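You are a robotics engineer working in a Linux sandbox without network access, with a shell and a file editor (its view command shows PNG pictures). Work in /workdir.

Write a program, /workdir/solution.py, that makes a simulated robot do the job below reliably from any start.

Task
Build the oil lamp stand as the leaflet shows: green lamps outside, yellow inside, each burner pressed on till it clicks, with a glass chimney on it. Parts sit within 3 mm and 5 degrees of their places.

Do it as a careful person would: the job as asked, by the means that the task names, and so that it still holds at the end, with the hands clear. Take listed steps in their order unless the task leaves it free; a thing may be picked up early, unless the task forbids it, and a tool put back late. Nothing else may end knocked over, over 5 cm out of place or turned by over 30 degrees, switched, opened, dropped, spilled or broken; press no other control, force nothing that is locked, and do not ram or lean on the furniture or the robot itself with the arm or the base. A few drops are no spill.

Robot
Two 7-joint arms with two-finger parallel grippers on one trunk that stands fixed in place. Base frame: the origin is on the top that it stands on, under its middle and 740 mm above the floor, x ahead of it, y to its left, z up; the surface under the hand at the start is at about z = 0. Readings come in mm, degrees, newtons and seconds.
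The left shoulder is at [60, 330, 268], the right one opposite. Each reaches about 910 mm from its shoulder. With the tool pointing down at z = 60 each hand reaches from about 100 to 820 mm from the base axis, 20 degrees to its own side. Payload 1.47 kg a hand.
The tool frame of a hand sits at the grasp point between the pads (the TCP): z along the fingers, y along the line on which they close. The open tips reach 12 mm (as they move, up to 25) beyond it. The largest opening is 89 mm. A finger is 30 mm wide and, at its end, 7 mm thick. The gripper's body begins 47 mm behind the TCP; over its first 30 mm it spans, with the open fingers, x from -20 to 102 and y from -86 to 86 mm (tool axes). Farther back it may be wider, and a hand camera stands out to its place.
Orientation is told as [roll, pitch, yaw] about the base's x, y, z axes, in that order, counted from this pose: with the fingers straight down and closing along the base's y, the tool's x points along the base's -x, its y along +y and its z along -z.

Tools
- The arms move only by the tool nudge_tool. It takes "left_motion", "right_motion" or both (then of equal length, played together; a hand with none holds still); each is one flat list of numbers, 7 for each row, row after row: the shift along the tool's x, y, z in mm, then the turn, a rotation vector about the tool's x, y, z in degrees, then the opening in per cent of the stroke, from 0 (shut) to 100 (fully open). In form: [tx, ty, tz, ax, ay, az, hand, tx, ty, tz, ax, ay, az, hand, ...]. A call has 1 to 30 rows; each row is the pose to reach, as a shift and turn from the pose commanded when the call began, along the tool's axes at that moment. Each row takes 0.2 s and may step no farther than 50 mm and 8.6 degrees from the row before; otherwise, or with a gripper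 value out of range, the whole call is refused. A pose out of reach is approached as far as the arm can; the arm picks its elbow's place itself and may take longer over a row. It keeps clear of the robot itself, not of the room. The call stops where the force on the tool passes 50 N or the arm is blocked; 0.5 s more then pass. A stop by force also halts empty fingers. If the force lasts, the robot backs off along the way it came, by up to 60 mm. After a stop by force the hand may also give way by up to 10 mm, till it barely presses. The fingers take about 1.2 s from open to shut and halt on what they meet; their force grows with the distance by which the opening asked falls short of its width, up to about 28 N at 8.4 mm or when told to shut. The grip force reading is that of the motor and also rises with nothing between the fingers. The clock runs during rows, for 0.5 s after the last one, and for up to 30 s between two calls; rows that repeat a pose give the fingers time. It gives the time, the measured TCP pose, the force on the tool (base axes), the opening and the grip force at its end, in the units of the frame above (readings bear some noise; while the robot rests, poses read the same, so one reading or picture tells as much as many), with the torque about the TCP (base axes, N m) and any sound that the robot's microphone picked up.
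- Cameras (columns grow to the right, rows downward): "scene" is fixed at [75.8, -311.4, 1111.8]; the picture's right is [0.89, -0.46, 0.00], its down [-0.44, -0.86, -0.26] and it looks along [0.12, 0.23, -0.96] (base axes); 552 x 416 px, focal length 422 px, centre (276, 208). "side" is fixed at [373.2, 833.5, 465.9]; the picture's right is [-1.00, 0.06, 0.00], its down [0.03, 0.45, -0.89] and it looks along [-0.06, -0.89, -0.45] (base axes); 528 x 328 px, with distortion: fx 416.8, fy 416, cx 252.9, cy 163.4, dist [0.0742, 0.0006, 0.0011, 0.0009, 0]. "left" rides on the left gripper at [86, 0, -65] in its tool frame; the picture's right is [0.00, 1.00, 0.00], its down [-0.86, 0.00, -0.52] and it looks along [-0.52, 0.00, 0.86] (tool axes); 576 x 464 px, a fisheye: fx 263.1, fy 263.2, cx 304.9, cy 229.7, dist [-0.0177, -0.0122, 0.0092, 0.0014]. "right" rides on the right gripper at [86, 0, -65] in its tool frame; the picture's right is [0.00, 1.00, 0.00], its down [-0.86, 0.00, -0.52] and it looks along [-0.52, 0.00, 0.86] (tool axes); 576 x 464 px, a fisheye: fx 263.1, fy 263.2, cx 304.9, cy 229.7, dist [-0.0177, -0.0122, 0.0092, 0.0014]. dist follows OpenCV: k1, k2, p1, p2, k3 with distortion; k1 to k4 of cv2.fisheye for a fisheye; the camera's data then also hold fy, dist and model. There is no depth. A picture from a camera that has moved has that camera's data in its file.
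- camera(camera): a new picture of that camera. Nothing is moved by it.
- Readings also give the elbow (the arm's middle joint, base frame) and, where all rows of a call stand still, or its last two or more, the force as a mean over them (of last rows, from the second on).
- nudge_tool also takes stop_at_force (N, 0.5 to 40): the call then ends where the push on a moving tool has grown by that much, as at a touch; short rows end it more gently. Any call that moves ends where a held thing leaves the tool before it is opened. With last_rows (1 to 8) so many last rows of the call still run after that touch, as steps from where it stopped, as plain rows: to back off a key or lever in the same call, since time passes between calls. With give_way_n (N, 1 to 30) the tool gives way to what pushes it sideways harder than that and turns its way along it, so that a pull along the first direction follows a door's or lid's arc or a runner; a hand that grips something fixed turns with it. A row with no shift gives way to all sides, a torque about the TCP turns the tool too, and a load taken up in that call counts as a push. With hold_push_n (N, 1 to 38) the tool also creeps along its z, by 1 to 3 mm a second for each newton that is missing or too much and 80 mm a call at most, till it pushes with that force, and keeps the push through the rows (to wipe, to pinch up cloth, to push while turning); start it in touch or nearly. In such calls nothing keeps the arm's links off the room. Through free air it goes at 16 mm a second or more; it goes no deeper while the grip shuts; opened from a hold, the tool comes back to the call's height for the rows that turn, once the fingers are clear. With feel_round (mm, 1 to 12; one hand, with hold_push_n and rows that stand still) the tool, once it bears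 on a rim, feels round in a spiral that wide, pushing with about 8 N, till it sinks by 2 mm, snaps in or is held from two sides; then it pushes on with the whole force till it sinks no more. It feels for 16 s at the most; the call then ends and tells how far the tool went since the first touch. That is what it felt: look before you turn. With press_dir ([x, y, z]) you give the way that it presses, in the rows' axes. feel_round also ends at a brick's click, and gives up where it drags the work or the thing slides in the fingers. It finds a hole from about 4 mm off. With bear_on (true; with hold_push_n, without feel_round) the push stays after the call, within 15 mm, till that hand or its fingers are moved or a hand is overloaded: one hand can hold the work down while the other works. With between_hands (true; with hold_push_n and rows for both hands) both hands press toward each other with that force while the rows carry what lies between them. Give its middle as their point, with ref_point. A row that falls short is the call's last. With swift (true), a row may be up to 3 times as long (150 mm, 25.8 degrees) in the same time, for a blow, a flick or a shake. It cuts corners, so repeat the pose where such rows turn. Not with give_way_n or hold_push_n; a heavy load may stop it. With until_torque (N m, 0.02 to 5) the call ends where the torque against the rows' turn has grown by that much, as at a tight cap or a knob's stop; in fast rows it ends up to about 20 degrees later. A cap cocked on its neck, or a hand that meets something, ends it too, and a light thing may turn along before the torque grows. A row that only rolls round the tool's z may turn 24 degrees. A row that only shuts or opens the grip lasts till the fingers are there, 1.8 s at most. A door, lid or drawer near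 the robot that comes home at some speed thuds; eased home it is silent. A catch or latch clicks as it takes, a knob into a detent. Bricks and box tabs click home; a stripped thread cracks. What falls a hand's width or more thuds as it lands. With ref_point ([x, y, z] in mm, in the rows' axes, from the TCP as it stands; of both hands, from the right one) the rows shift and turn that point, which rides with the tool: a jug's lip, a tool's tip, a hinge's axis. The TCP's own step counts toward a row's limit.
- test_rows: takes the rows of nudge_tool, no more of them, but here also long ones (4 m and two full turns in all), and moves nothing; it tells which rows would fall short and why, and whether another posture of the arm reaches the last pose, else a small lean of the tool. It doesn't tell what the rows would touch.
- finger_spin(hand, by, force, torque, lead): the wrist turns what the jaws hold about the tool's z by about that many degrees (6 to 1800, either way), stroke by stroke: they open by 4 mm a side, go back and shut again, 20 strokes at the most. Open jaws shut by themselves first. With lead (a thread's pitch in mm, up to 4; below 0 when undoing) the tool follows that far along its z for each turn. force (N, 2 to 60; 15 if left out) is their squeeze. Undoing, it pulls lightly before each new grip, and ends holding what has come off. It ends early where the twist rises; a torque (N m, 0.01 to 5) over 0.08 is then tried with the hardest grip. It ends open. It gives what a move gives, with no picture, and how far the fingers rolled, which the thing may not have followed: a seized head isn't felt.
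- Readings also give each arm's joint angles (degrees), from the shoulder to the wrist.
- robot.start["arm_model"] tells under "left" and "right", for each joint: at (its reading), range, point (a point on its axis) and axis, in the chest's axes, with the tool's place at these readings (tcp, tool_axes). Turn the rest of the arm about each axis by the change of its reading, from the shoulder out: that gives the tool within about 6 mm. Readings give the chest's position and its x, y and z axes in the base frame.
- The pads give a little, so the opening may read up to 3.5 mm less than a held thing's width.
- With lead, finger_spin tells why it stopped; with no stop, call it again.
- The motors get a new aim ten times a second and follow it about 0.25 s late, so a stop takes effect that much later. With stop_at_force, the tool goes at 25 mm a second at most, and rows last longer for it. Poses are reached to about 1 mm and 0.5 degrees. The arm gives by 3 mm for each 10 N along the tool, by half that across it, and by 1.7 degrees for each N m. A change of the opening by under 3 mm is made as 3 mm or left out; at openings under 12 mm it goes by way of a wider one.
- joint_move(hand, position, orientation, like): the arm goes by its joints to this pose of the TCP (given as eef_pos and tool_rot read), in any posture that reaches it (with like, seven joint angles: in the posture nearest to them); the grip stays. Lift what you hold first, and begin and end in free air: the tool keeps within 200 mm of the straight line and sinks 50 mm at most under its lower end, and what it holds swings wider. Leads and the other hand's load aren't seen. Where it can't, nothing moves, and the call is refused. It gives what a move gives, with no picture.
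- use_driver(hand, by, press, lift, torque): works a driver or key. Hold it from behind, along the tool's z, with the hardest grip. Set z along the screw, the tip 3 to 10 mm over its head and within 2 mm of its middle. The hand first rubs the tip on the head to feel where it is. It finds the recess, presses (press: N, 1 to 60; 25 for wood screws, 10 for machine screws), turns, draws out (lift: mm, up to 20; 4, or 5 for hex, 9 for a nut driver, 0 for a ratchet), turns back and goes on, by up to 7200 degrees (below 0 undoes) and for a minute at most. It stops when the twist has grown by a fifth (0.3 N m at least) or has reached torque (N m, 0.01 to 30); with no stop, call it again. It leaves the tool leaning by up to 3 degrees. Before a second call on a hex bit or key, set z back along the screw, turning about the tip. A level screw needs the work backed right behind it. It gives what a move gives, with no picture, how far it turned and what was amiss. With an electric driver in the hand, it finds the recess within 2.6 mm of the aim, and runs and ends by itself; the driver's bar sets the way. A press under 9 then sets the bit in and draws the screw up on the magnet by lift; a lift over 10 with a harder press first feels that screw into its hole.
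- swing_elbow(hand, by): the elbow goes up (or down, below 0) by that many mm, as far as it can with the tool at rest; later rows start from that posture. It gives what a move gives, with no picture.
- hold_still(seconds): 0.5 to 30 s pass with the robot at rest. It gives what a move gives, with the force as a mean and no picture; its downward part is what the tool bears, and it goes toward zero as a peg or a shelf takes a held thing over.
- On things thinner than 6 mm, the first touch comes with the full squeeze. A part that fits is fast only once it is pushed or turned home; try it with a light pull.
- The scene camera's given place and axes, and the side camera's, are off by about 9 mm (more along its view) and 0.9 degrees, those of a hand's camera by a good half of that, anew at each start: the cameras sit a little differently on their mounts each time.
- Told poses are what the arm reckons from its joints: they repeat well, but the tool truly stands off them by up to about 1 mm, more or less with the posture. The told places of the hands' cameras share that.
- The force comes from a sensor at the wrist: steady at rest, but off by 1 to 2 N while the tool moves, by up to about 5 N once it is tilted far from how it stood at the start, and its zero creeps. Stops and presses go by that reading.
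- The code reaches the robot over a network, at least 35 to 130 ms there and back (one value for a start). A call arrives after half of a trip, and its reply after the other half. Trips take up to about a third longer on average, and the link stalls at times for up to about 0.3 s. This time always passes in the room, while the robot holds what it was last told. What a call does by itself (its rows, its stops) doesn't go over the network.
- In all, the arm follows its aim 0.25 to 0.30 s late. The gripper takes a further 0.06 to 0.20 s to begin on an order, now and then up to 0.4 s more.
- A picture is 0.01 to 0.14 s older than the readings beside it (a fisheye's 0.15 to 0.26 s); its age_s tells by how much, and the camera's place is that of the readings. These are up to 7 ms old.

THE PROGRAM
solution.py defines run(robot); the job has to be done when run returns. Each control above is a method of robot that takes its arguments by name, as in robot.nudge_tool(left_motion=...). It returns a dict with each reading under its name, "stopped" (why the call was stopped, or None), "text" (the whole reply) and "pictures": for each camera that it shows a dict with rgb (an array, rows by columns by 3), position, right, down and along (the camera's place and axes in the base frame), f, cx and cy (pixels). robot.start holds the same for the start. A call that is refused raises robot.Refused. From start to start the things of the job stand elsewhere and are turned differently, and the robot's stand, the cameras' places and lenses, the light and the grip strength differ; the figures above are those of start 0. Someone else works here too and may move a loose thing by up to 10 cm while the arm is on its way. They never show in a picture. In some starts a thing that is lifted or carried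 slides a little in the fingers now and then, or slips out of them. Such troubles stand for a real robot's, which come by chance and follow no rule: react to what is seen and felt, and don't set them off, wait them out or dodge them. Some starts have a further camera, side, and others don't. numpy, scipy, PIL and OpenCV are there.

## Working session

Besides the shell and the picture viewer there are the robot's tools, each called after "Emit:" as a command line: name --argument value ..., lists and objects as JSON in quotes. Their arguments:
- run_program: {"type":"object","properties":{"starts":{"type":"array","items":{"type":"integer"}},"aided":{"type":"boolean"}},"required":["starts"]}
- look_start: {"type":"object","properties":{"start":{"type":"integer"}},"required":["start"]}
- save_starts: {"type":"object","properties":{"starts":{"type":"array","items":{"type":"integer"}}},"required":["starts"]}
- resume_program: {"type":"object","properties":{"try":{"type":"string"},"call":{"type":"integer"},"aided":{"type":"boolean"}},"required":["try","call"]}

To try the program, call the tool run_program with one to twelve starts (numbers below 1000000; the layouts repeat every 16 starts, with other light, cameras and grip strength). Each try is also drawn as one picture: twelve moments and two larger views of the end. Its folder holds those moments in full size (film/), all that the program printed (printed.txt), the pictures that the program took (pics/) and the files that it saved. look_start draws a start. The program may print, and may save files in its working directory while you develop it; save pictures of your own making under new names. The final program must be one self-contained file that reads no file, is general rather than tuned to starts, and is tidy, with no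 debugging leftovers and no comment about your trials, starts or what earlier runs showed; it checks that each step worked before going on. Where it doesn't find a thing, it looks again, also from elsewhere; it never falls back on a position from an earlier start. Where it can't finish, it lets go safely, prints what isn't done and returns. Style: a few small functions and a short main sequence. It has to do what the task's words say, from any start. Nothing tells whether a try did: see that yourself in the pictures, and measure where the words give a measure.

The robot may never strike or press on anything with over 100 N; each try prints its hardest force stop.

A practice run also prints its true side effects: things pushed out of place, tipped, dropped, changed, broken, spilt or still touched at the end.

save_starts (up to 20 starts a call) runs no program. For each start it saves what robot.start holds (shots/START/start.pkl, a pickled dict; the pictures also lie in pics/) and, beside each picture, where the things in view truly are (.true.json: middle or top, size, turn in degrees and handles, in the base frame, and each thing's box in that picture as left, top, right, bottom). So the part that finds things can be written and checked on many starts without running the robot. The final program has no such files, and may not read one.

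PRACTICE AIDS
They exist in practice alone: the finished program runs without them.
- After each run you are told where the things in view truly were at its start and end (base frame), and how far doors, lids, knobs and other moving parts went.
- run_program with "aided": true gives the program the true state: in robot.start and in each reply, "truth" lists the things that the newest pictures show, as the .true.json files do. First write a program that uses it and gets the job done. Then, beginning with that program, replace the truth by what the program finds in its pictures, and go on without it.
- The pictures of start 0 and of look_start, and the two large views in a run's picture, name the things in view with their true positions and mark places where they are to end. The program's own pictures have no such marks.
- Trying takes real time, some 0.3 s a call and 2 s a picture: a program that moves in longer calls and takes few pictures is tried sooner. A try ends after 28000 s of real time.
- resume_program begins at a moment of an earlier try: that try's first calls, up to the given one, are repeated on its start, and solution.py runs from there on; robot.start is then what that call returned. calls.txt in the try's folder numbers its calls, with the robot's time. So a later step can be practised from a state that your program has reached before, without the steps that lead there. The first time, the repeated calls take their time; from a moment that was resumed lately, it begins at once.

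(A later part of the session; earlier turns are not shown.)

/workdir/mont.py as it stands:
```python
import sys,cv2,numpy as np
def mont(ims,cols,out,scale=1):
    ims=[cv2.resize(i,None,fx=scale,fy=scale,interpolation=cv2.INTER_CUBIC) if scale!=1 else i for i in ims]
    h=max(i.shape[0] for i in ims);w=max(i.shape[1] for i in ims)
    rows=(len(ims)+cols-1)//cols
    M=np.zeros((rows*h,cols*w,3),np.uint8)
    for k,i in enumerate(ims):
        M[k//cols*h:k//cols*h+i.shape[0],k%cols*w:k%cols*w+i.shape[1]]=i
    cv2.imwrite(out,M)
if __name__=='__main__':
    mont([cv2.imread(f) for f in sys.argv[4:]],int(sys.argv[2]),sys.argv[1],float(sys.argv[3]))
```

View /workdir/v/a.png

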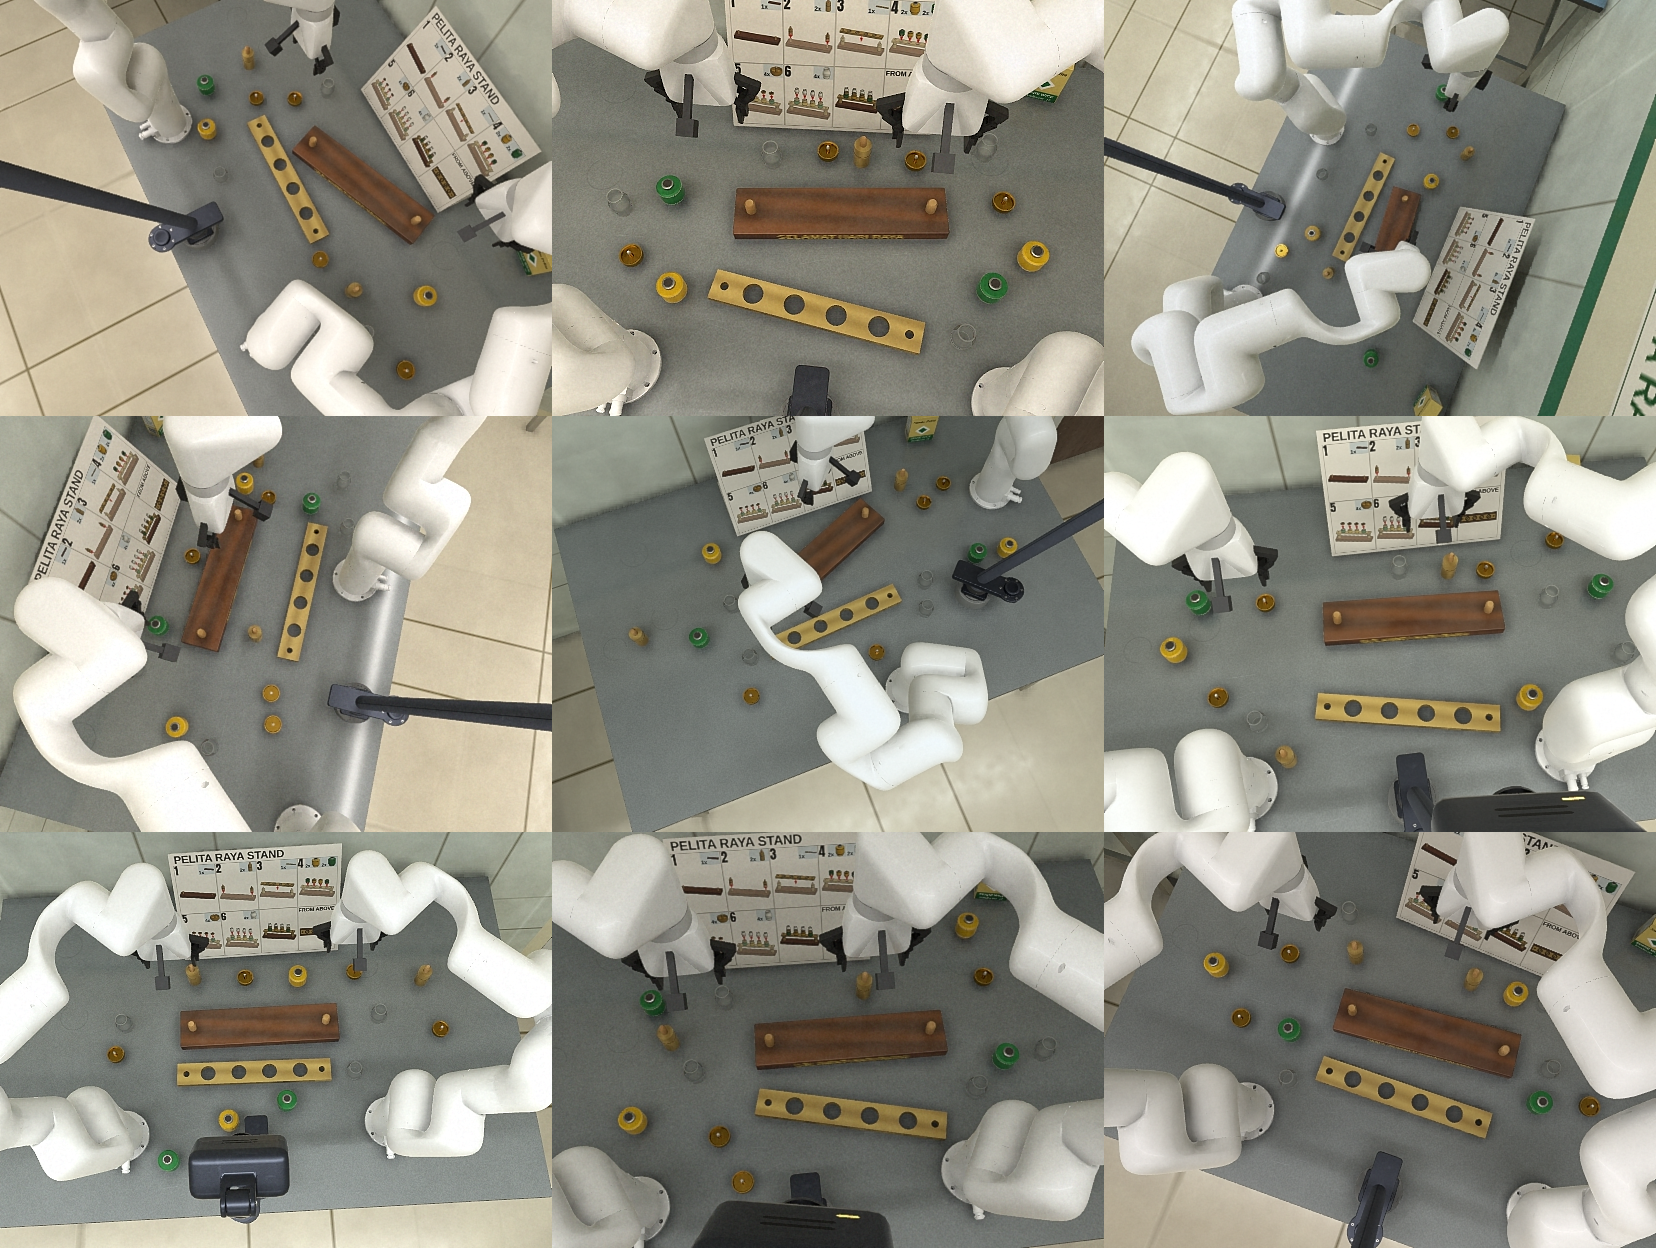

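View /workdir/v/b.png

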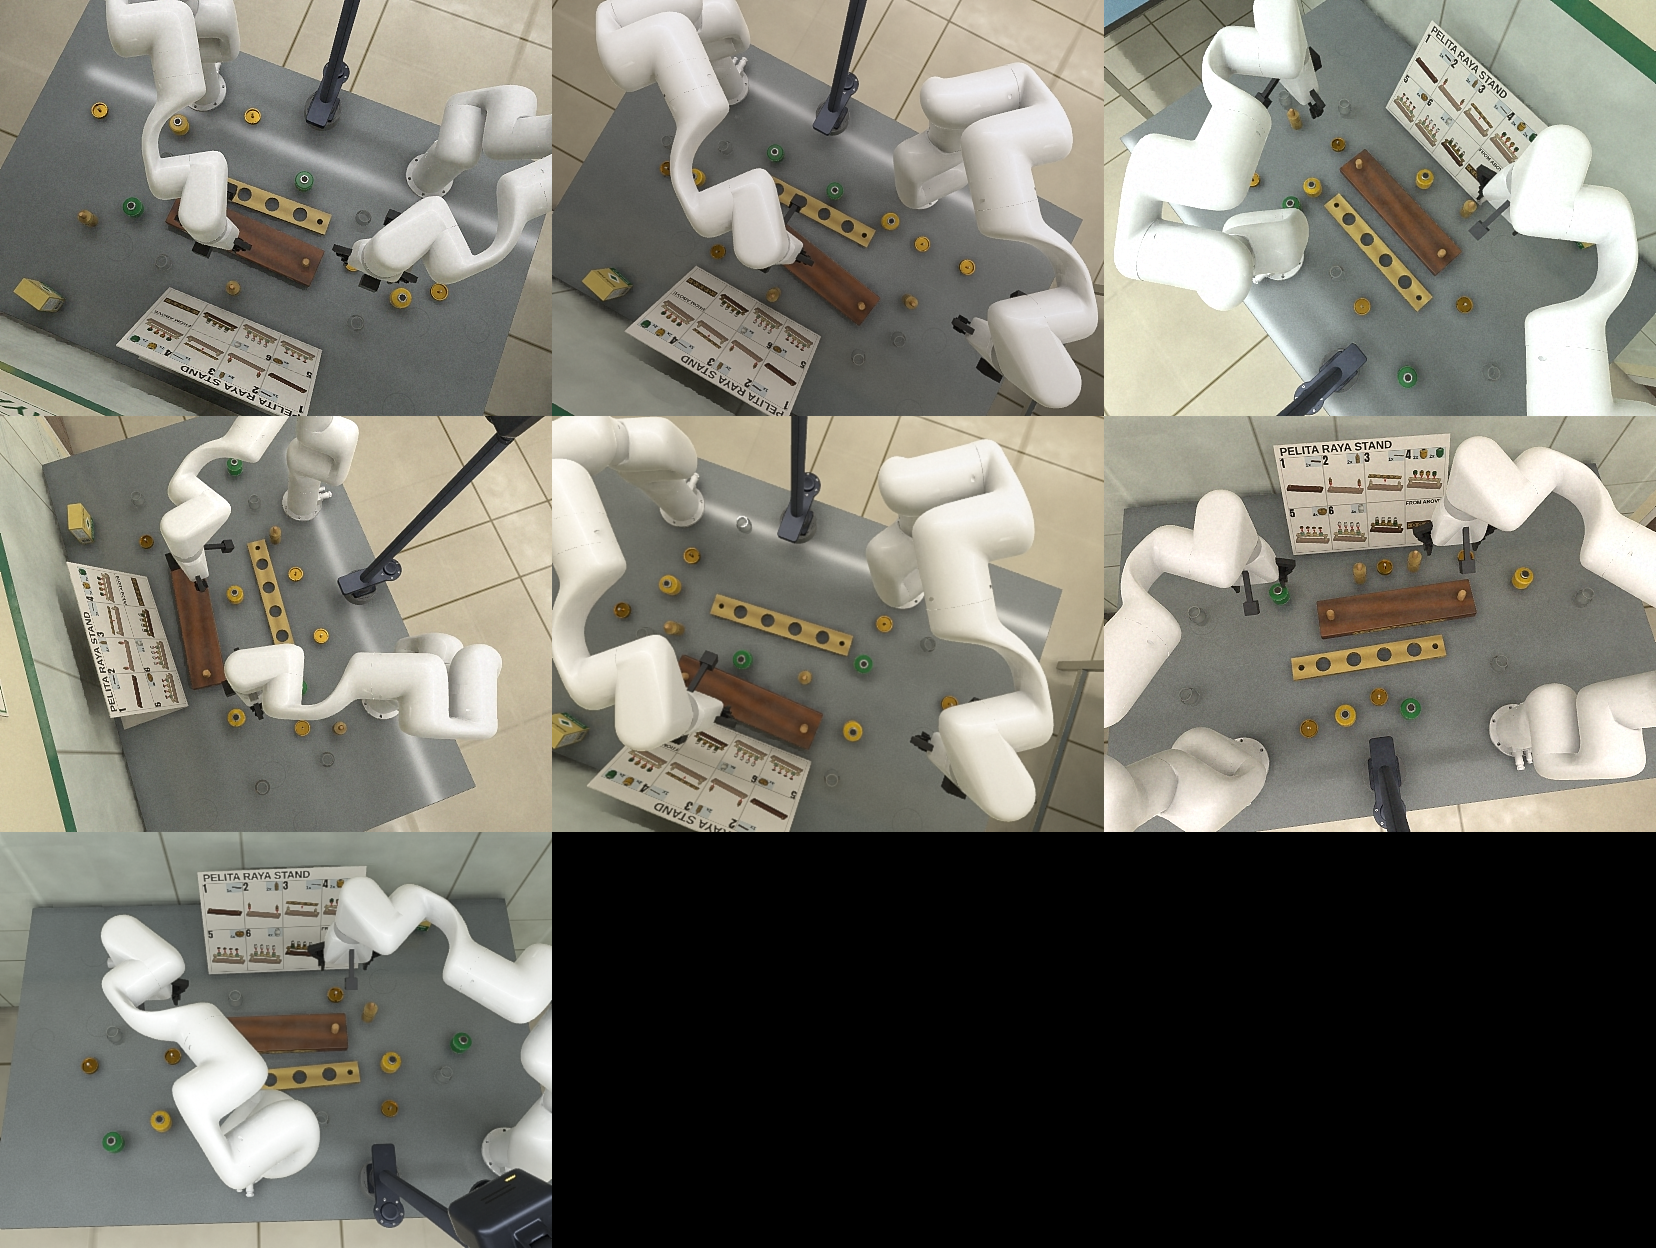

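```bash
cd /workdir; python3 mont.py v/c.png 4 0.9 shots/{0,1,2,3,4,5,6,7,8,9,10,11,12,13,14,15}/pics/000_side.png; python3 - <<'E'
import pickle
for s in range(16):
    st=pickle.load(open(f'shots/{s}/start.pkl','rb'))
    for c in ('scene','side','left','right'):
        p=st['pictures'][c]
        print(s,c,p['position'],p['rgb'].shape,p['f'],p['cx'],p['cy'],p.get('dist'),p.get('model'))
    print('   ',st['left_joint angles'],st['right_joint angles'],st['arm_model']['left']['point'][0],st['arm_model']['right']['point'][0])
E
```

```text
0 scene [  75.8 -311.4 1111.8] (416, 552, 3) 421.8 276.0 208.0 None None
0 side [373.2 833.5 465.9] (328, 528, 3) 416.8 252.9 163.4 [0.0742 0.0006 0.0011 0.0009 0.    ] radial
0 left [333.8 193.1 327.8] (464, 576, 3) 263.1 304.9 229.7 [-0.0177 -0.0122  0.0092  0.0014] fisheye
0 right [ 463.4 -330.2  327.7] (464, 576, 3) 263.1 304.9 229.7 [-0.0177 -0.0122  0.0092  0.0014] fisheye
    [37.8, -17.8, -15.1, 128.6, -4.9, 68.6, -154.8] [-68.0, 64.8, 108.7, 102.8, -60.8, 100.9, -138.0] [60.0, 330.0, 0.0] [60.0, -330.0, 0.0]
1 scene [ -94.8  -32.8 1021.8] (416, 552, 3) 565.6 276.0 208.0 None None
1 side [ 594.9 -799.4  486.6] (328, 528, 3) 392.9 252.9 163.4 [0.0742 0.0006 0.0011 0.0009 0.    ] radial
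1 left [334.7 193.7 341. ] (464, 576, 3) 263.1 304.9 229.7 [-0.0177 -0.0122  0.0092  0.0014] fisheye
1 right [ 277.1 -145.7  395.3] (464, 576, 3) 263.1 304.9 229.7 [-0.0177 -0.0122  0.0092  0.0014] fisheye
    [38.3, -18.8, -15.6, 127.3, -5.3, 71.0, -154.8] [60.8, -26.6, -23.0, 123.2, -10.2, 81.7, -138.6] [60.0, 330.0, 0.0] [60.0, -330.0, 0.0]
2 scene [ 395.2   42.9 1170.8] (416, 552, 3) 338.2 276.0 208.0 None None
2 side [-503.5 1384.4 1122.5] (328, 528, 3) 443.1 252.9 163.4 [0.0742 0.0006 0.0011 0.0009 0.    ] radial
2 left [332.9 482.1 368.6] (464, 576, 3) 263.1 304.9 229.7 [-0.0177 -0.0122  0.0092  0.0014] fisheye
2 right [375.9  12.7 345.5] (464, 576, 3) 263.1 304.9 229.7 [-0.0177 -0.0122  0.0092  0.0014] fisheye
    [-60.9, -20.5, 32.1, 121.5, 11.0, 76.3, 146.9] [29.4, 10.1, 12.2, 96.1, -2.1, 74.0, -138.1] [60.0, 330.0, 0.0] [60.0, -330.0, 0.0]
3 scene [ 189.    70.5 1041.8] (416, 552, 3) 397.8 276.0 208.0 None None
3 side [  160.9 -1074.7   439.9] (328, 528, 3) 392.9 252.9 163.4 [0.0742 0.0006 0.0011 0.0009 0.    ] radial
3 left [376.3  24.6 408.5] (464, 576, 3) 263.1 304.9 229.7 [-0.0177 -0.0122  0.0092  0.0014] fisheye
3 right [ 297.6 -258.4  390.3] (464, 576, 3) 263.1 304.9 229.7 [-0.0177 -0.0122  0.0092  0.0014] fisheye
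    [27.8, 5.6, 10.3, 91.4, -1.0, 83.1, -142.0] [73.0, -43.4, -41.5, 126.2, -27.1, 89.2, -139.3] [60.0, 330.0, 0.0] [60.0, -330.0, 0.0]
4 scene [ 150.9  702.4 1466.5] (416, 552, 3) 571.5 276.0 208.0 None None
4 side [ 650.5 1187.1  331.1] (328, 528, 3) 443.1 252.9 163.4 [0.0742 0.0006 0.0011 0.0009 0.    ] radial
4 left [323.  365.5 406.5] (464, 576, 3) 263.1 304.9 229.7 [-0.0177 -0.0122  0.0092  0.0014] fisheye
4 right [375.2  33.3 366.6] (464, 576, 3) 263.1 304.9 229.7 [-0.0177 -0.0122  0.0092  0.0014] fisheye
    [73.3, -51.5, -48.7, 119.5, -36.5, 98.2, -148.1] [35.3, 12.5, 7.9, 89.4, -1.7, 78.2, -136.7] [60.0, 330.0, 0.0] [60.0, -330.0, 0.0]
5 scene [-114.1   74.8 1128.5] (416, 552, 3) 529.8 276.0 208.0 None None
5 side [544.6 943.4 394.5] (328, 528, 3) 419.3 252.9 163.4 [0.0742 0.0006 0.0011 0.0009 0.    ] radial
5 left [283.7 277.9 371.7] (464, 576, 3) 263.1 304.9 229.7 [-0.0177 -0.0122  0.0092  0.0014] fisheye
5 right [408.1 -94.8 311.3] (464, 576, 3) 263.1 304.9 229.7 [-0.0177 -0.0122  0.0092  0.0014] fisheye
    [78.5, -53.5, -44.4, 130.6, -34.3, 92.8, -133.7] [8.9, 4.0, 20.2, 109.1, -1.6, 67.1, -150.4] [60.0, 330.0, 0.0] [60.0, -330.0, 0.0]
6 scene [-180.9  -24.3 1402.2] (416, 552, 3) 571.5 276.0 208.0 None None
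6 side [ 323.1 -995.8  358.4] (328, 528, 3) 419.1 252.9 163.4 [0.0742 0.0006 0.0011 0.0009 0.    ] radial
6 left [275.3 154.  419.3] (464, 576, 3) 263.1 304.9 229.7 [-0.0177 -0.0122  0.0092  0.0014] fisheye
6 right [ 316.6 -227.5  366.5] (464, 576, 3) 263.1 304.9 229.7 [-0.0177 -0.0122  0.0092  0.0014] fisheye
    [61.5, -28.1, -23.4, 120.2, -10.8, 86.0, -138.6] [77.1, -37.7, -45.6, 126.4, -26.2, 82.8, -138.2] [60.0, 330.0, 0.0] [60.0, -330.0, 0.0]
7 scene [-138.1  -26.4 1135.9] (416, 552, 3) 568.3 276.0 208.0 None None
7 side [ -871.8 -2011.    876.4] (328, 528, 3) 443.1 252.9 163.4 [0.0742 0.0006 0.0011 0.0009 0.    ] radial
7 left [273.8 149.  408.7] (464, 576, 3) 263.1 304.9 229.7 [-0.0177 -0.0122  0.0092  0.0014] fisheye
7 right [ 275.3 -149.1  409.3] (464, 576, 3) 263.1 304.9 229.7 [-0.0177 -0.0122  0.0092  0.0014] fisheye
    [61.6, -27.4, -23.5, 121.5, -10.6, 84.0, -138.5] [59.1, -26.7, -21.6, 121.3, -9.6, 84.0, -139.4] [60.0, 330.0, 0.0] [60.0, -330.0, 0.0]
8 scene [  64.8    5.7 1185. ] (416, 552, 3) 536.3 276.0 208.0 None None
8 side [  71.  1037.6  426.6] (328, 528, 3) 443.1 252.9 163.4 [0.0742 0.0006 0.0011 0.0009 0.    ] radial
8 left [340.  306.8 334.6] (464, 576, 3) 263.1 304.9 229.7 [-0.0177 -0.0122  0.0092  0.0014] fisheye
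8 right [412.   10.4 361. ] (464, 576, 3) 263.1 304.9 229.7 [-0.0177 -0.0122  0.0092  0.0014] fisheye
    [61.4, -33.8, -47.2, 129.9, -24.8, 75.9, -154.0] [24.5, 15.8, 15.9, 86.4, -4.4, 78.3, -139.2] [60.0, 330.0, 0.0] [60.0, -330.0, 0.0]
9 scene [ 599.8  107.5 1483.3] (416, 552, 3) 571.5 276.0 208.0 None None
9 side [ -18.9 -961.2  468.3] (328, 528, 3) 357.2 252.9 163.4 [0.0742 0.0006 0.0011 0.0009 0.    ] radial
9 left [310.6 234.  376.9] (464, 576, 3) 263.1 304.9 229.7 [-0.0177 -0.0122  0.0092  0.0014] fisheye
9 right [367.1 -91.9 309.2] (464, 576, 3) 263.1 304.9 229.7 [-0.0177 -0.0122  0.0092  0.0014] fisheye
    [81.9, -42.4, -47.1, 125.1, -29.7, 87.1, -134.9] [25.3, -2.4, 5.8, 116.9, 0.3, 65.5, -149.0] [60.0, 330.0, 0.0] [60.0, -330.0, 0.0]
10 scene [ 331.5  170.7 1197.8] (416, 552, 3) 400.3 276.0 208.0 None None
10 side [-148.8 1153.5  925.9] (328, 528, 3) 443.1 252.9 163.4 [0.0742 0.0006 0.0011 0.0009 0.    ] radial
10 left [261.9 527.8 420.3] (464, 576, 3) 263.1 304.9 229.7 [-0.0177 -0.0122  0.0092  0.0014] fisheye
10 right [297.8  76.8 378.5] (464, 576, 3) 263.1 304.9 229.7 [-0.0177 -0.0122  0.0092  0.0014] fisheye
    [-53.8, -25.5, 14.4, 119.7, 6.3, 85.3, 138.7] [46.7, 8.1, 5.2, 93.1, -0.7, 78.9, -128.0] [60.0, 330.0, 0.0] [60.0, -330.0, 0.0]
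11 scene [ 128.6   -3.4 1102. ] (416, 552, 3) 394.3 276.0 208.0 None None
11 side [-360.7 1652.2  848.6] (328, 528, 3) 443.1 252.9 163.4 [0.0742 0.0006 0.0011 0.0009 0.    ] radial
11 left [255.2 505.3 355. ] (464, 576, 3) 263.1 304.9 229.7 [-0.0177 -0.0122  0.0092  0.0014] fisheye
11 right [375.5  15.3 413.1] (464, 576, 3) 263.1 304.9 229.7 [-0.0177 -0.0122  0.0092  0.0014] fisheye
    [-55.3, -30.3, 18.7, 133.3, 9.6, 75.9, 138.6] [31.1, 10.9, 11.1, 83.9, -2.2, 85.3, -137.9] [60.0, 330.0, 0.0] [60.0, -330.0, 0.0]
12 scene [ 421.1  380.3 1502.6] (416, 552, 3) 519.9 276.0 208.0 None None
12 side [-113.  -196.8 1519.1] (328, 528, 3) 443.1 252.9 163.4 [0.0742 0.0006 0.0011 0.0009 0.    ] radial
12 left [329.5 205.6 343.4] (464, 576, 3) 263.1 304.9 229.7 [-0.0177 -0.0122  0.0092  0.0014] fisheye
12 right [ 357.6 -131.1  313.9] (464, 576, 3) 263.1 304.9 229.7 [-0.0177 -0.0122  0.0092  0.0014] fisheye
    [37.8, -20.7, -16.2, 128.4, -5.9, 71.7, -155.3] [47.0, -8.3, -18.6, 122.0, -2.8, 65.9, -150.3] [60.0, 330.0, 0.0] [60.0, -330.0, 0.0]
13 scene [ 340.9  215.6 1141.9] (416, 552, 3) 415.8 276.0 208.0 None None
13 side [-986.  2398.5 1182.5] (328, 528, 3) 443.1 252.9 163.4 [0.0742 0.0006 0.0011 0.0009 0.    ] radial
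13 left [319.6 481.4 387.8] (464, 576, 3) 263.1 304.9 229.7 [-0.0177 -0.0122  0.0092  0.0014] fisheye
13 right [411.4   9.5 365.7] (464, 576, 3) 263.1 304.9 229.7 [-0.0177 -0.0122  0.0092  0.0014] fisheye
    [-57.1, -22.4, 27.4, 120.7, 10.2, 79.5, 146.7] [24.7, 15.6, 15.6, 85.9, -4.2, 79.1, -139.3] [60.0, 330.0, 0.0] [60.0, -330.0, 0.0]
14 scene [ -32.2   29.5 1148.2] (416, 552, 3) 464.5 276.0 208.0 None None
14 side [ 583.6 -942.3  578.6] (328, 528, 3) 335.1 252.9 163.4 [0.0742 0.0006 0.0011 0.0009 0.    ] radial
14 left [323.3 218.7 321.2] (464, 576, 3) 263.1 304.9 229.7 [-0.0177 -0.0122  0.0092  0.0014] fisheye
14 right [ 336.5 -188.6  370.9] (464, 576, 3) 263.1 304.9 229.7 [-0.0177 -0.0122  0.0092  0.0014] fisheye
    [37.0, -22.2, -16.8, 133.2, -6.8, 68.3, -156.2] [82.4, -29.5, -48.9, 120.8, -22.2, 80.3, -138.5] [60.0, 330.0, 0.0] [60.0, -330.0, 0.0]
15 scene [-156.4  256.  1435.9] (416, 552, 3) 571.5 276.0 208.0 None None
15 side [ 379.7 -655.9  568.7] (328, 528, 3) 334.3 252.9 163.4 [0.0742 0.0006 0.0011 0.0009 0.    ] radial
15 left [279.7 512.  381.8] (464, 576, 3) 263.1 304.9 229.7 [-0.0177 -0.0122  0.0092  0.0014] fisheye
15 right [367.6  89.3 358.4] (464, 576, 3) 263.1 304.9 229.7 [-0.0177 -0.0122  0.0092  0.0014] fisheye
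    [-50.7, -25.1, 16.2, 125.4, 7.1, 78.8, 142.7] [43.8, 19.8, 3.8, 80.5, -1.3, 79.7, -132.4] [60.0, 330.0, 0.0] [60.0, -330.0, 0.0]
```

View /workdir/v/c.png

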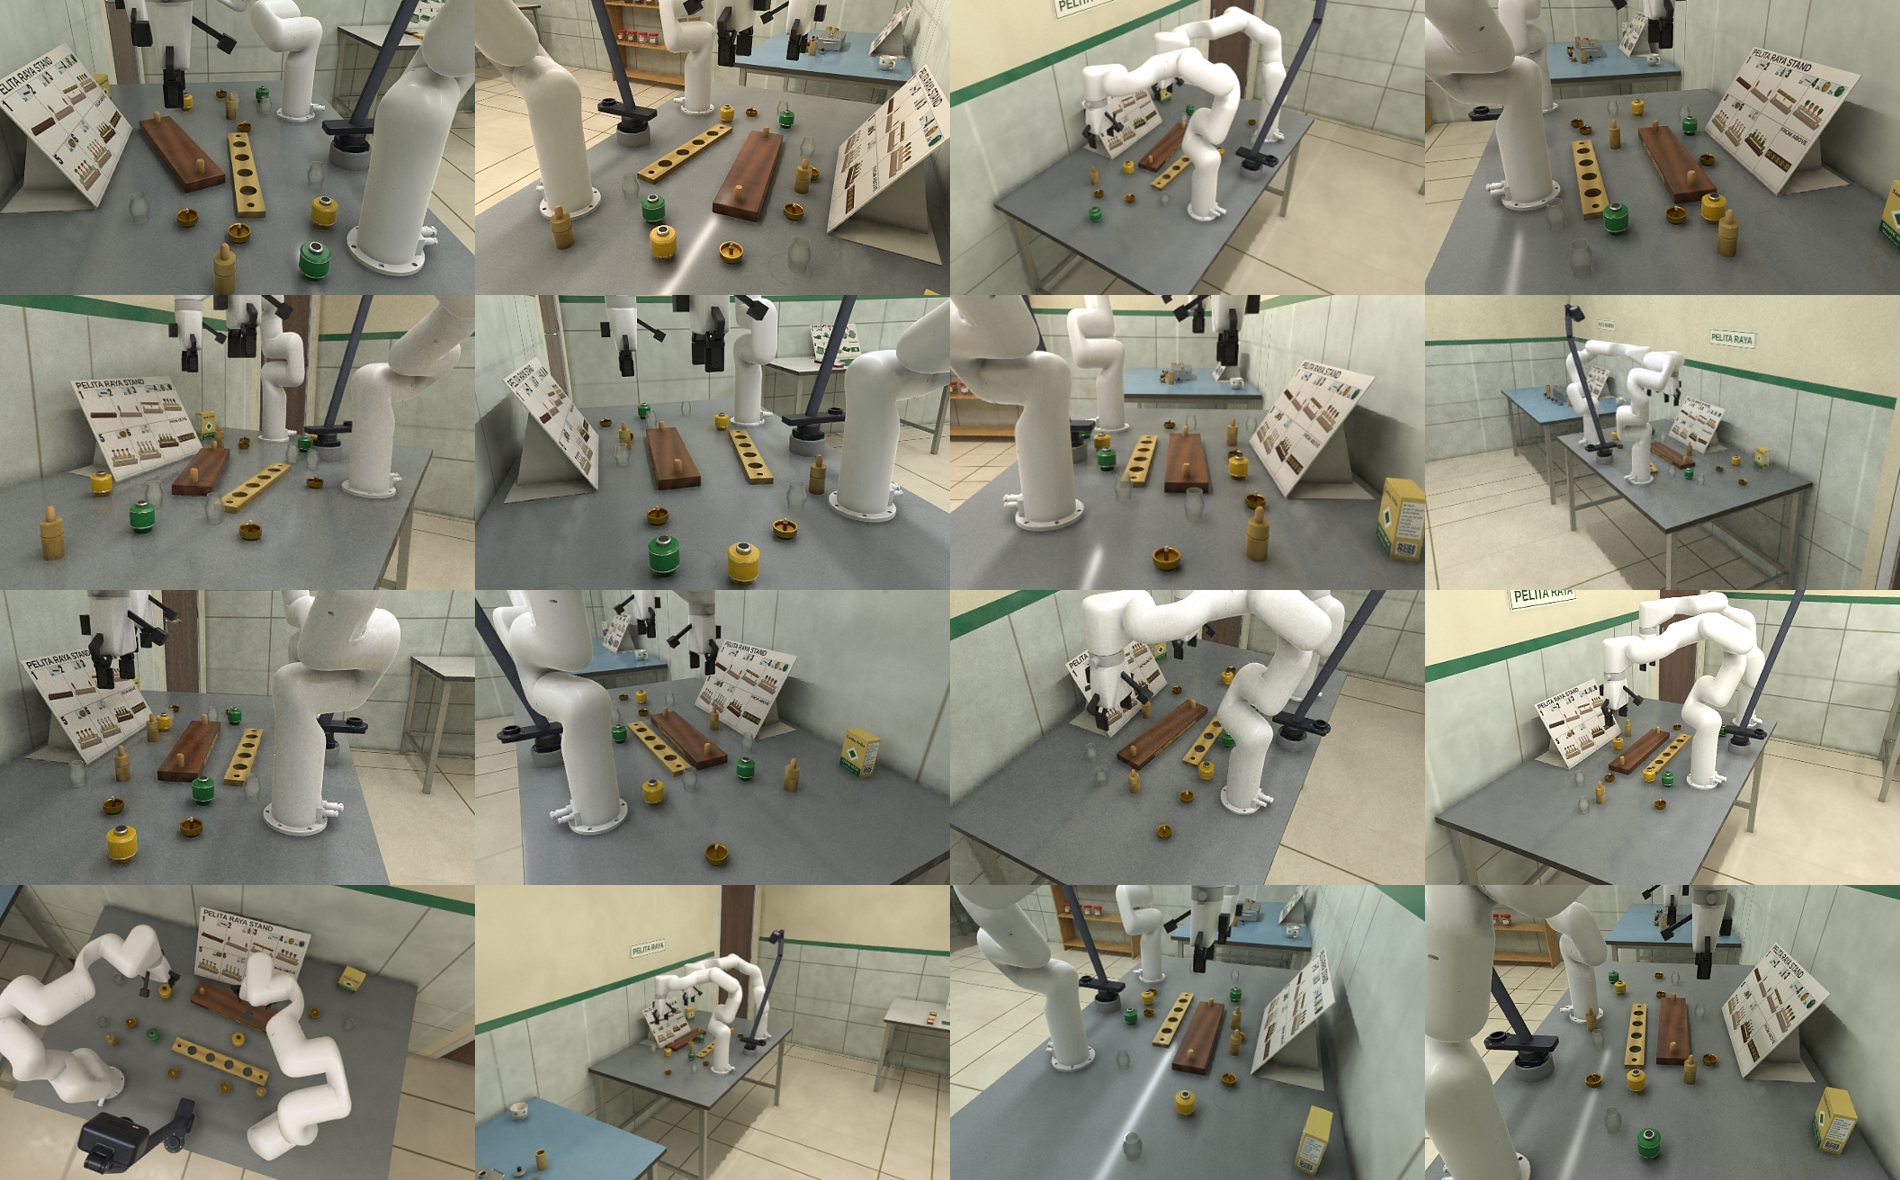

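```bash
cd /workdir; cat > base.py <<'E'
import numpy as np, cv2, time, pickle
from scipy.spatial.transform import Rotation as Rot
R0 = np.diag([-1., 1., -1.])
def rot(rpy): return Rot.from_euler('xyz', rpy, degrees=True).as_matrix() @ R0
class B:
    def __init__(s, robot):
        s.r = robot; s.last = dict(robot.start); s.w = {'left':100.,'right':100.}; s.log=[]
    def upd(s, rep):
        s.last.update(rep); return rep
    def pose(s, h): return np.array(s.last[h+'_eef_pos']), rot(s.last[h+'_tool_rot'])
    def rows(s,h,p,rpy=None,w=None,step=35,astep=7,hold=1):
        p0,Ra = s.pose(h); Rb = Ra if rpy is None else rot(rpy)
        d = Ra.T@(np.array(p,float)-p0); a = Rot.from_matrix(Ra.T@Rb).as_rotvec(degrees=True)
        n = int(max(1,np.ceil(np.linalg.norm(d)/step),np.ceil(np.linalg.norm(a)/astep)))
        if w is not None: s.w[h]=w
        return [list(d*k/n)+list(a*k/n)+[s.w[h]] for k in list(range(1,n+1))+[n]*hold]
    def go(s,h,p,rpy=None,w=None,step=35,astep=7,hold=1,**kw):
        while True:
            rows=s.rows(h,p,rpy,w,step,astep,hold)
            rep=s.upd(s.r.nudge_tool(**{h+'_motion':[float(x) for r in rows[:30] for x in r]},**kw))
            if len(rows)<=30 or rep['stopped']: break
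        print('go',h,np.round(p,1),rpy,'->',rep[h+'_eef_pos'],rep[h+'_tool_rot'],'F',rep[h+'_force'],'w',rep[h+'_width'],rep[h+'_grasp_force'],rep['stopped'],list(rep['pictures']),'t',rep['clock'])
        return rep
    def pic(s,c,tag=''):
        rep=s.upd(s.r.camera(camera=c)); s.log.append((tag,c,rep)); return rep
    def save(s): pickle.dump(s.log,open('log.pkl','wb'))
def truth(st):
    return st['truth']
E
cat > ex1.py <<'E'
def run(robot):
    b=B(robot)
    print(robot.start['truth'])
    rep=b.go('right',[350,-400,330],[0,0,0]); print(rep['text']); print(rep.keys())
    for y in (110,0,-110):
        b.go('left',[560,y,290],[0,-35,0]); r=b.pic('left','leaflet')
    print(r['text'], r.keys())
    b.go('left',[400,250,250],[0,0,0])
    b.pic('scene')
    for name,x,y,z in (('tank',396,319,58),('burner',260,368,33),('chim',361,413,56)):
        b.go('left',[x+30,y,200],[0,0,0])
        b.go('left',[x+86,y,z+45],[0,0,0]); b.pic('left',name)
        b.go('left',[x+20,y,z+45],[0,0,0]); b.pic('left',name)
        b.go('left',[x,y,z+25],[0,0,0]); b.pic('left',name)
        b.go('left',[x,y,200],[0,0,0])
    b.go('left',[386,170,200],[0,0,0])
    b.go('left',[386,150,110],[0,0,0]); b.pic('left','peg')
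    b.go('left',[250,100,110],[0,0,0]); b.pic('left','rail')
    b.go('left',[490,-48,200],[0,0,0])
    b.go('left',[490,-48,130],[0,0,0]); b.pic('left','post')
    b.save()
E
cat base.py ex1.py > solution.py
```

```text
(no output)
```

Emit:
run_program --starts '[1]' --aided true

```text
start 1: the program ran to its end; ended at 43 s after 41 calls; force stops 0; side effects: none; picture: runs/002_start1/film.png
truly, at the start (base frame, mm): stand foot middle [386.0, -16.0, 30.0], turned -84.0 degrees; bamboo post middle [516.0, -48.0, 44.0], turned -122.0 degrees; bamboo post middle [138.0, -432.0, 44.0], turned -83.0 degrees; bamboo rail middle [189.0, 12.0, 8.0], turned -99.0 degrees; lamp tank middle [255.0, -300.0, 29.0], turned 76.0 degrees; lamp chimney middle [164.0, -250.0, 28.0], turned -127.0 degrees; lamp tank middle [200.0, 272.0, 29.0], turned -16.0 degrees; lamp chimney middle [361.0, 413.0, 28.0], turned -175.0 degrees; lamp tank middle [324.0, -377.0, 29.0], turned -164.0 degrees; lamp chimney middle [497.0, 135.0, 28.0], turned -103.0 degrees; lamp tank middle [396.0, 319.0, 29.0], turned -171.0 degrees; lamp chimney middle [556.0, -298.0, 28.0], turned 75.0 degrees; wick burner middle [524.0, 22.0, 17.0], turned 87.0 degrees; wick burner middle [519.0, -157.0, 17.0], turned 169.0 degrees; wick burner middle [260.0, 368.0, 17.0], turned 154.0 degrees; wick burner middle [441.0, -332.0, 17.0], turned 130.0 degrees
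truly, at the end (base frame, mm): stand foot middle [386.0, -16.0, 30.0], turned -84.0 degrees; bamboo post middle [516.0, -48.0, 44.0], turned -122.0 degrees; bamboo post middle [138.0, -432.0, 44.0], turned -83.0 degrees; bamboo rail middle [189.0, 12.0, 8.0], turned -99.0 degrees; lamp tank middle [255.0, -300.0, 29.0], turned 76.0 degrees; lamp chimney middle [164.0, -250.0, 28.0], turned -127.0 degrees; lamp tank middle [200.0, 272.0, 29.0], turned -16.0 degrees; lamp chimney middle [361.0, 413.0, 28.0], turned -175.0 degrees; lamp tank middle [324.0, -377.0, 29.0], turned -164.0 degrees; lamp chimney middle [497.0, 135.0, 28.0], turned -103.0 degrees; lamp tank middle [396.0, 319.0, 29.0], turned -171.0 degrees; lamp chimney middle [556.0, -298.0, 28.0], turned 75.0 degrees; wick burner middle [524.0, 22.0, 17.0], turned 87.0 degrees; wick burner middle [519.0, -157.0, 17.0], turned 169.0 degrees; wick burner middle [260.0, 368.0, 17.0], turned 154.0 degrees; wick burner middle [441.0, -332.0, 17.0], turned 130.0 degrees
 left [400 250 250] [0, 0, 0] -> [399.9, 250.9, 249.8] [-0.1, -0.1, -0.2] F [-0.1, 0.0, 0.0] w 88.8 0.1 None [] t 11.2
go left [426 319 200] [0, 0, 0] -> [426.8, 319.4, 199.5] [0.0, 0.1, 0.3] F [0.0, 0.0, -0.1] w 88.8 0.0 None [] t 12.6
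go left [482 319 103] [0, 0, 0] -> [481.2, 318.4, 103.0] [0.0, 0.0, -0.4] F [-0.4, -0.1, -0.1] w 88.8 0.0 None [] t 15.2
go left [416 319 103] [0, 0, 0] -> [416.9, 318.3, 103.5] [0.0, -0.2, 0.1] F [-0.1, 0.0, 0.0] w 88.8 0.1 None [] t 16.4
go left [396 319  83] [0, 0, 0] -> [395.5, 318.8, 83.3] [0.1, 0.1, 0.1] F [0.1, -0.1, 0.0] w 88.8 0.1 None [] t 17.4
go left [396 319 200] [0, 0, 0] -> [396.2, 319.6, 199.6] [0.1, 0.1, 0.1] F [-0.1, 0.0, 0.0] w 88.8 0.1 None [] t 19.1
go left [290 368 200] [0, 0, 0] -> [290.1, 368.1, 199.9] [0.1, 0.0, 0.1] F [-0.1, -0.2, 0.0] w 88.8 0.1 None [] t 20.7
go left [346 368  78] [0, 0, 0] -> [345.8, 367.6, 77.9] [0.0, 0.2, 0.1] F [-0.4, 0.0, 0.1] w 88.8 0.1 None [] t 22.2
go left [280 368  78] [0, 0, 0] -> [280.6, 367.5, 78.0] [-0.1, -0.5, -0.3] F [-0.2, -0.1, 0.1] w 88.8 0.1 None [] t 23.5
go left [260 368  58] [0, 0, 0] -> [259.7, 367.7, 57.9] [-0.3, 0.2, 0.1] F [-0.2, -0.2, 0.0] w 88.8 0.2 None [] t 24.5
go left [260 368 200] [0, 0, 0] -> [259.6, 368.1, 200.2] [0.4, -0.2, -0.3] F [-0.2, 0.1, 0.0] w 88.8 0.0 None [] t 26.4
go left [391 413 200] [0, 0, 0] -> [391.6, 414.3, 199.3] [-0.3, 0.2, 0.2] F [0.0, 0.2, 0.1] w 88.8 0.1 None [] t 27.9
go left [447 413 101] [0, 0, 0] -> [446.4, 413.1, 100.4] [0.2, 0.3, 0.1] F [-0.2, -0.2, 0.2] w 88.8 0.2 None [] t 29.5
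go left [381 413 101] [0, 0, 0] -> [380.8, 412.3, 101.0] [-0.2, -0.4, 0.1] F [-0.2, -0.2, 0.1] w 88.8 0.1 None [] t 30.8
go left [361 413  81] [0, 0, 0] -> [361.0, 413.2, 81.1] [0.0, 0.1, -0.1] F [-0.2, -0.2, 0.2] w 88.8 0.1 None [] t 31.8
go left [361 413 200] [0, 0, 0] -> [361.0, 412.6, 199.6] [0.0, 0.0, -0.1] F [-0.2, -0.1, 0.0] w 88.8 0.0 None [] t 33.5
go left [386 170 200] [0, 0, 0] -> [386.6, 169.5, 200.0] [0.1, 0.1, -0.1] F [-0.1, 0.0, 0.1] w 88.8 0.0 None [] t 35.6
go left [386 150 110] [0, 0, 0] -> [386.0, 151.2, 110.2] [0.0, 0.1, -0.1] F [-0.2, -0.2, 0.1] w 88.8 0.0 None [] t 37.0
go left [250 100 110] [0, 0, 0] -> [250.1, 99.6, 109.9] [-0.1, -0.1, 0.0] F [0.0, -0.1, 0.1] w 88.8 0.1 None [] t 38.9
go left [490 -48 200] [0, 0, 0] -> [490.8, -48.2, 199.9] [0.0, 0.0, 0.1] F [0.0, -0.3, 0.4] w 88.8 0.1 None [] t 41.5
go left [490 -48 130] [0, 0, 0] -> [489.7, -47.3, 130.1] [0.0, 0.0, 0.1] F [-0.3, -0.2, 0.1] w 88.8 0.0 None [] t 42.7
```

```bash
cd /workdir; ls runs/002_start1 runs/002_start1/pics | head -50; head -c 9000 runs/002_start1/printed.txt | cut -c1-900; head -5 runs/002_start1/calls.txt | cut -c1-300; python3 mont.py v/a.png 2 1.5 $(ls runs/002_start1/pics/*left.png | sed -n 2,4p)
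```

```text
runs/002_start1:
calls.txt
film
film.png
log.pkl
pics
printed.txt
solution.py

runs/002_start1/pics:
000_left.json
000_left.png
000_right.json
000_right.png
000_scene.json
000_scene.png
000_side.json
000_side.png
003_left.json
003_left.png
006_left.json
006_left.png
008_left.json
008_left.png
011_scene.json
011_scene.png
014_left.json
014_left.png
017_left.json
017_left.png
019_left.json
019_left.png
024_left.json
024_left.png
026_left.json
026_left.png
028_left.json
028_left.png
033_left.json
033_left.png
035_left.json
035_left.png
037_left.json
037_left.png
042_left.json
042_left.png
045_left.json
045_left.png
048_left.json
048_left.png
[{'name': 'stand foot', 'centre': [386.0, -16.0, 30.0], 'size': [410.0, 100.0, 59.0], 'yaw': -84.0, 'tilt': 0, 'foot_top_z': [0.0, 59.0]}, {'name': 'bamboo post', 'centre': [516.0, -48.0, 44.0], 'size': [35.0, 35.0, 87.0], 'yaw': -122.0, 'tilt': 0, 'foot_top_z': [0.0, 87.0]}, {'name': 'bamboo post', 'centre': [138.0, -432.0, 44.0], 'size': [35.0, 35.0, 87.0], 'yaw': -83.0, 'tilt': 0, 'foot_top_z': [0.0, 87.0]}, {'name': 'bamboo rail', 'centre': [189.0, 12.0, 8.0], 'size': [390.0, 56.0, 16.0], 'yaw': -99.0, 'tilt': 0, 'foot_top_z': [0.0, 16.0]}, {'name': 'lamp tank', 'centre': [255.0, -300.0, 29.0], 'size': [48.0, 48.0, 58.0], 'yaw': 76.0, 'tilt': 0, 'foot_top_z': [0.0, 58.0]}, {'name': 'lamp chimney', 'centre': [164.0, -250.0, 28.0], 'size': [41.0, 39.0, 56.0], 'yaw': -127.0, 'tilt': 0, 'foot_top_z': [0.0, 56.0]}, {'name': 'lamp tank', 'centre': [200.0, 272.0, 29.0], 'size': [48.0, 48.0,
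go right [ 350 -400  330] [0, 0, 0] -> [350.2, -400.1, 329.8] [0.1, 0.0, 0.0] F [0.0, 0.3, 0.0] w 88.8 0.0 None [] t 2.4
clock: 2.4
left_eef_pos: [419.5, 195.5, 275.9]
left_tool_rot: [0.1, 0.0, -0.1]
left_force: [-0.2, 0.1, 0.1]
left_ft_torque: [-0.02, -0.03, 0.0]
left_width: 88.8
left_grasp_force: 0.0
left_joint angles: [38.3, -18.8, -15.6, 127.3, -5.3, 71.0, -154.8]
left_elbow: [31.8, 369.9, 562.1]
right_eef_pos: [350.2, -400.1, 329.8]
right_tool_rot: [0.1, 0.0, 0.0]
right_force: [0.0, 0.3, 0.0]
right_ft_torque: [-0.05, 0.0, 0.0]
right_width: 88.8
right_grasp_force: 0.0
right_joint angles: [45.6, -49.9, -37.3, 129.7, -27.6, 93.2, -162.1]
right_elbow: [-54.9, -492.8, 489.0]
right joints allow a turn about the tool's z of: [360.0, -70.0]
chest position: [0.0, 0.1, 268.0]
chest axes: [[1.0, -0.0001, 0.0], [0.0001, 1.0, 0.0], [0.0, 0.0, 1.0]]
dict_keys(['stopped', 'text', 'clock', 'left_eef_pos', 'left_tool_rot', 'left_force', 'left_ft_torque', 'left_width', 'left_grasp_force', 'left_joint angles', 'left_elbow', 'right_eef_pos', 'right_tool_rot', 'right_force', 'right_ft_torque', 'right_width', 'right_grasp_force', 'right_joint angles', 'right_elbow', "right joints allow a turn about the tool's z of", 'chest position', 'chest axes', 'truth', 'pictures'])
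go left [560 110 290] [0, -35, 0] -> [559.9, 109.7, 290.5] [0.0, -34.8, 0.1] F [-0.1, 0.1, -0.2] w 88.8 0.1 None [] t 4.4
go left [560   0 290] [0, -35, 0] -> [559.8, -0.2, 289.6] [-0.1, -35.2, 0.1] F [0.1, 0.1, -0.1] w 88.8 0.1 None [] t 6.2
go left [ 560 -110  290] [0, -35, 0] -> [559.8, -109.7, 289.6] [0.1, -34.9, -0.1] F [0.0, 0.2, -0.1] w 88.8 0.1 None [] t 7.9
taken dict_keys(['stopped', 'text', 'taken', 'truth', 'pictures'])
go left [400 250 250] [0, 0, 0] -> [399.9, 250.9, 249.8] [-0.1, -0.1, -0.2] F [-0.1, 0.0, 0.0] w 88.8 0.1 None [] t 11.2
go left [426 319 200] [0, 0, 0] -> [426.8, 319.4, 199.5] [0.0, 0.1, 0.3] F [0.0, 0.0, -0.1] w 88.8 0.0 None [] t 12.6
go left [482 319 103] [0, 0, 0] -> [481.2, 318.4, 103.0] [0.0, 0.0, -0.4] F [-0.4, -0.1, -0.1] w 88.8 0.0 None [] t 15.2
go left [416 319 103] [0, 0, 0] -> [416.9, 318.3, 103.5] [0.0, -0.2, 0.1] F [-0.1, 0.0, 0.0] w 88.8 0.1 None [] t 16.4
go left [396 319  83] [0, 0, 0] -> [395.5, 318.8, 83.3] [0.1, 0.1, 0.1] F [0.1, -0.1, 0.0] w 88.8 0.1 None [] t 17.4
go left [396 319 200] [0, 0, 0] -> [396.2, 319.6, 199.6] [0.1, 0.1, 0.1] F [-0.1, 0.0, 0.0] w 88.8 0.1 None [] t 19.1
go left [290 368 200] [0, 0, 0] -> [290.1, 368.1, 199.9] [0.1, 0.0, 0.1] F [-0.1, -0.2, 0.0] w 88.8 0.1 None [] t 20.7
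go left [346 368  78] [0, 0, 0] -> [345.8, 367.6, 77.9] [0.0, 0.2, 0.1] F [-0.4, 0.0, 0.1] w 88.8 0.1 None [] t 22.2
go left [280 368  78] [0, 0, 0] -> [280.6, 367.5, 78.0] [-0.1, -0.5, -0.3] F [-0.2, -0.1, 0.1] w 88.8 0.1 None [] t 23.5
go left [260 368  58] [0, 0, 0] -> [259.7, 367.7, 57.9] [-0.3, 0.2, 0.1] F [-0.2, -0.2, 0.0] w 88.8 0.2 None [] t 24.5
go left [260 368 200] [0, 0, 0] -> [259.6, 368.1, 200.2] [0.4, -0.2, -0.3] F [-0.2, 0.1, 0.0] w 88.8 0.0 None [] t 26.4
go left [391 413 200] [0, 0, 0] -> [391.6, 414.3, 199.3] [-0.3, 0.2, 0.2] F [0.0, 0.2, 0.1] w 88.8 0.1 None [] t 27.9
go left [447 413 101] [0, 0, 0] -> [446.4, 413.1, 100.4] [0.2, 0.3, 0.1] F [-0.2, -0.2, 0.2] w 88.8 0.2 None [] t 29.5
go left [381 413 101] [0, 0, 0] -> [380.8, 412.3, 101.0] [-0.2, -0.4, 0.1] F [-0.2, -0.2, 0.1] w 88.8 0.1 None [] t 30.8
go left [361 413  81] [0, 0, 0] -> [361.0, 413.2, 81.1] [0.0, 0.1, -0.1] F [-0.2, -0.2, 0.2] w 88.8 0.1 None [] t 31.8
go left [361 413 200] [0, 0, 0] -> [361.0, 412.6, 199.6] [0.0, 0.0, -0.1] F [-0.2, -0.1, 0.0] w 88.8 0.0 None [] t 33.5
go left [386 170 200] [0, 0, 0] -> [386.6, 169.5, 200.0] [0.1, 0.1, -0.1] F [-0.1, 0.0, 0.1] w 88.8 0.0 None [] t 35.6
go left [386 150 110] [0, 0, 0] -> [386.0, 151.2, 110.2] [0.0, 0.1, -0.1] F [-0.2, -0.2, 0.1] w 88.8 0.0 None [] t 37.0
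go left [250 100 110] [0, 0, 0] -> [250.1, 99.6, 109.9] [-0.1, -0.1, 0.0] F [0.0, -0.1, 0.1] w 88.8 0.1 None [] t 38.9
go left [490 -48 200] [0, 0, 0] -> [490.8, -48.2, 199.9] [0.0, 0.0, 0.1] F [0.0, -0.3, 0.4] w 88.8 0.1 None [] t 41.5
go left [490 -48 130] [0, 0, 0] -> [489.7, -47.3, 130.1] [0.0, 0.0, 0.1] F [-0.3, -0.2, 0.1] w 88.8 0.0 None [] t 42.7
1 2.4 s nudge_tool
2 4.4 s nudge_tool
3 4.4 s camera
4 6.2 s nudge_tool
5 6.2 s camera
```

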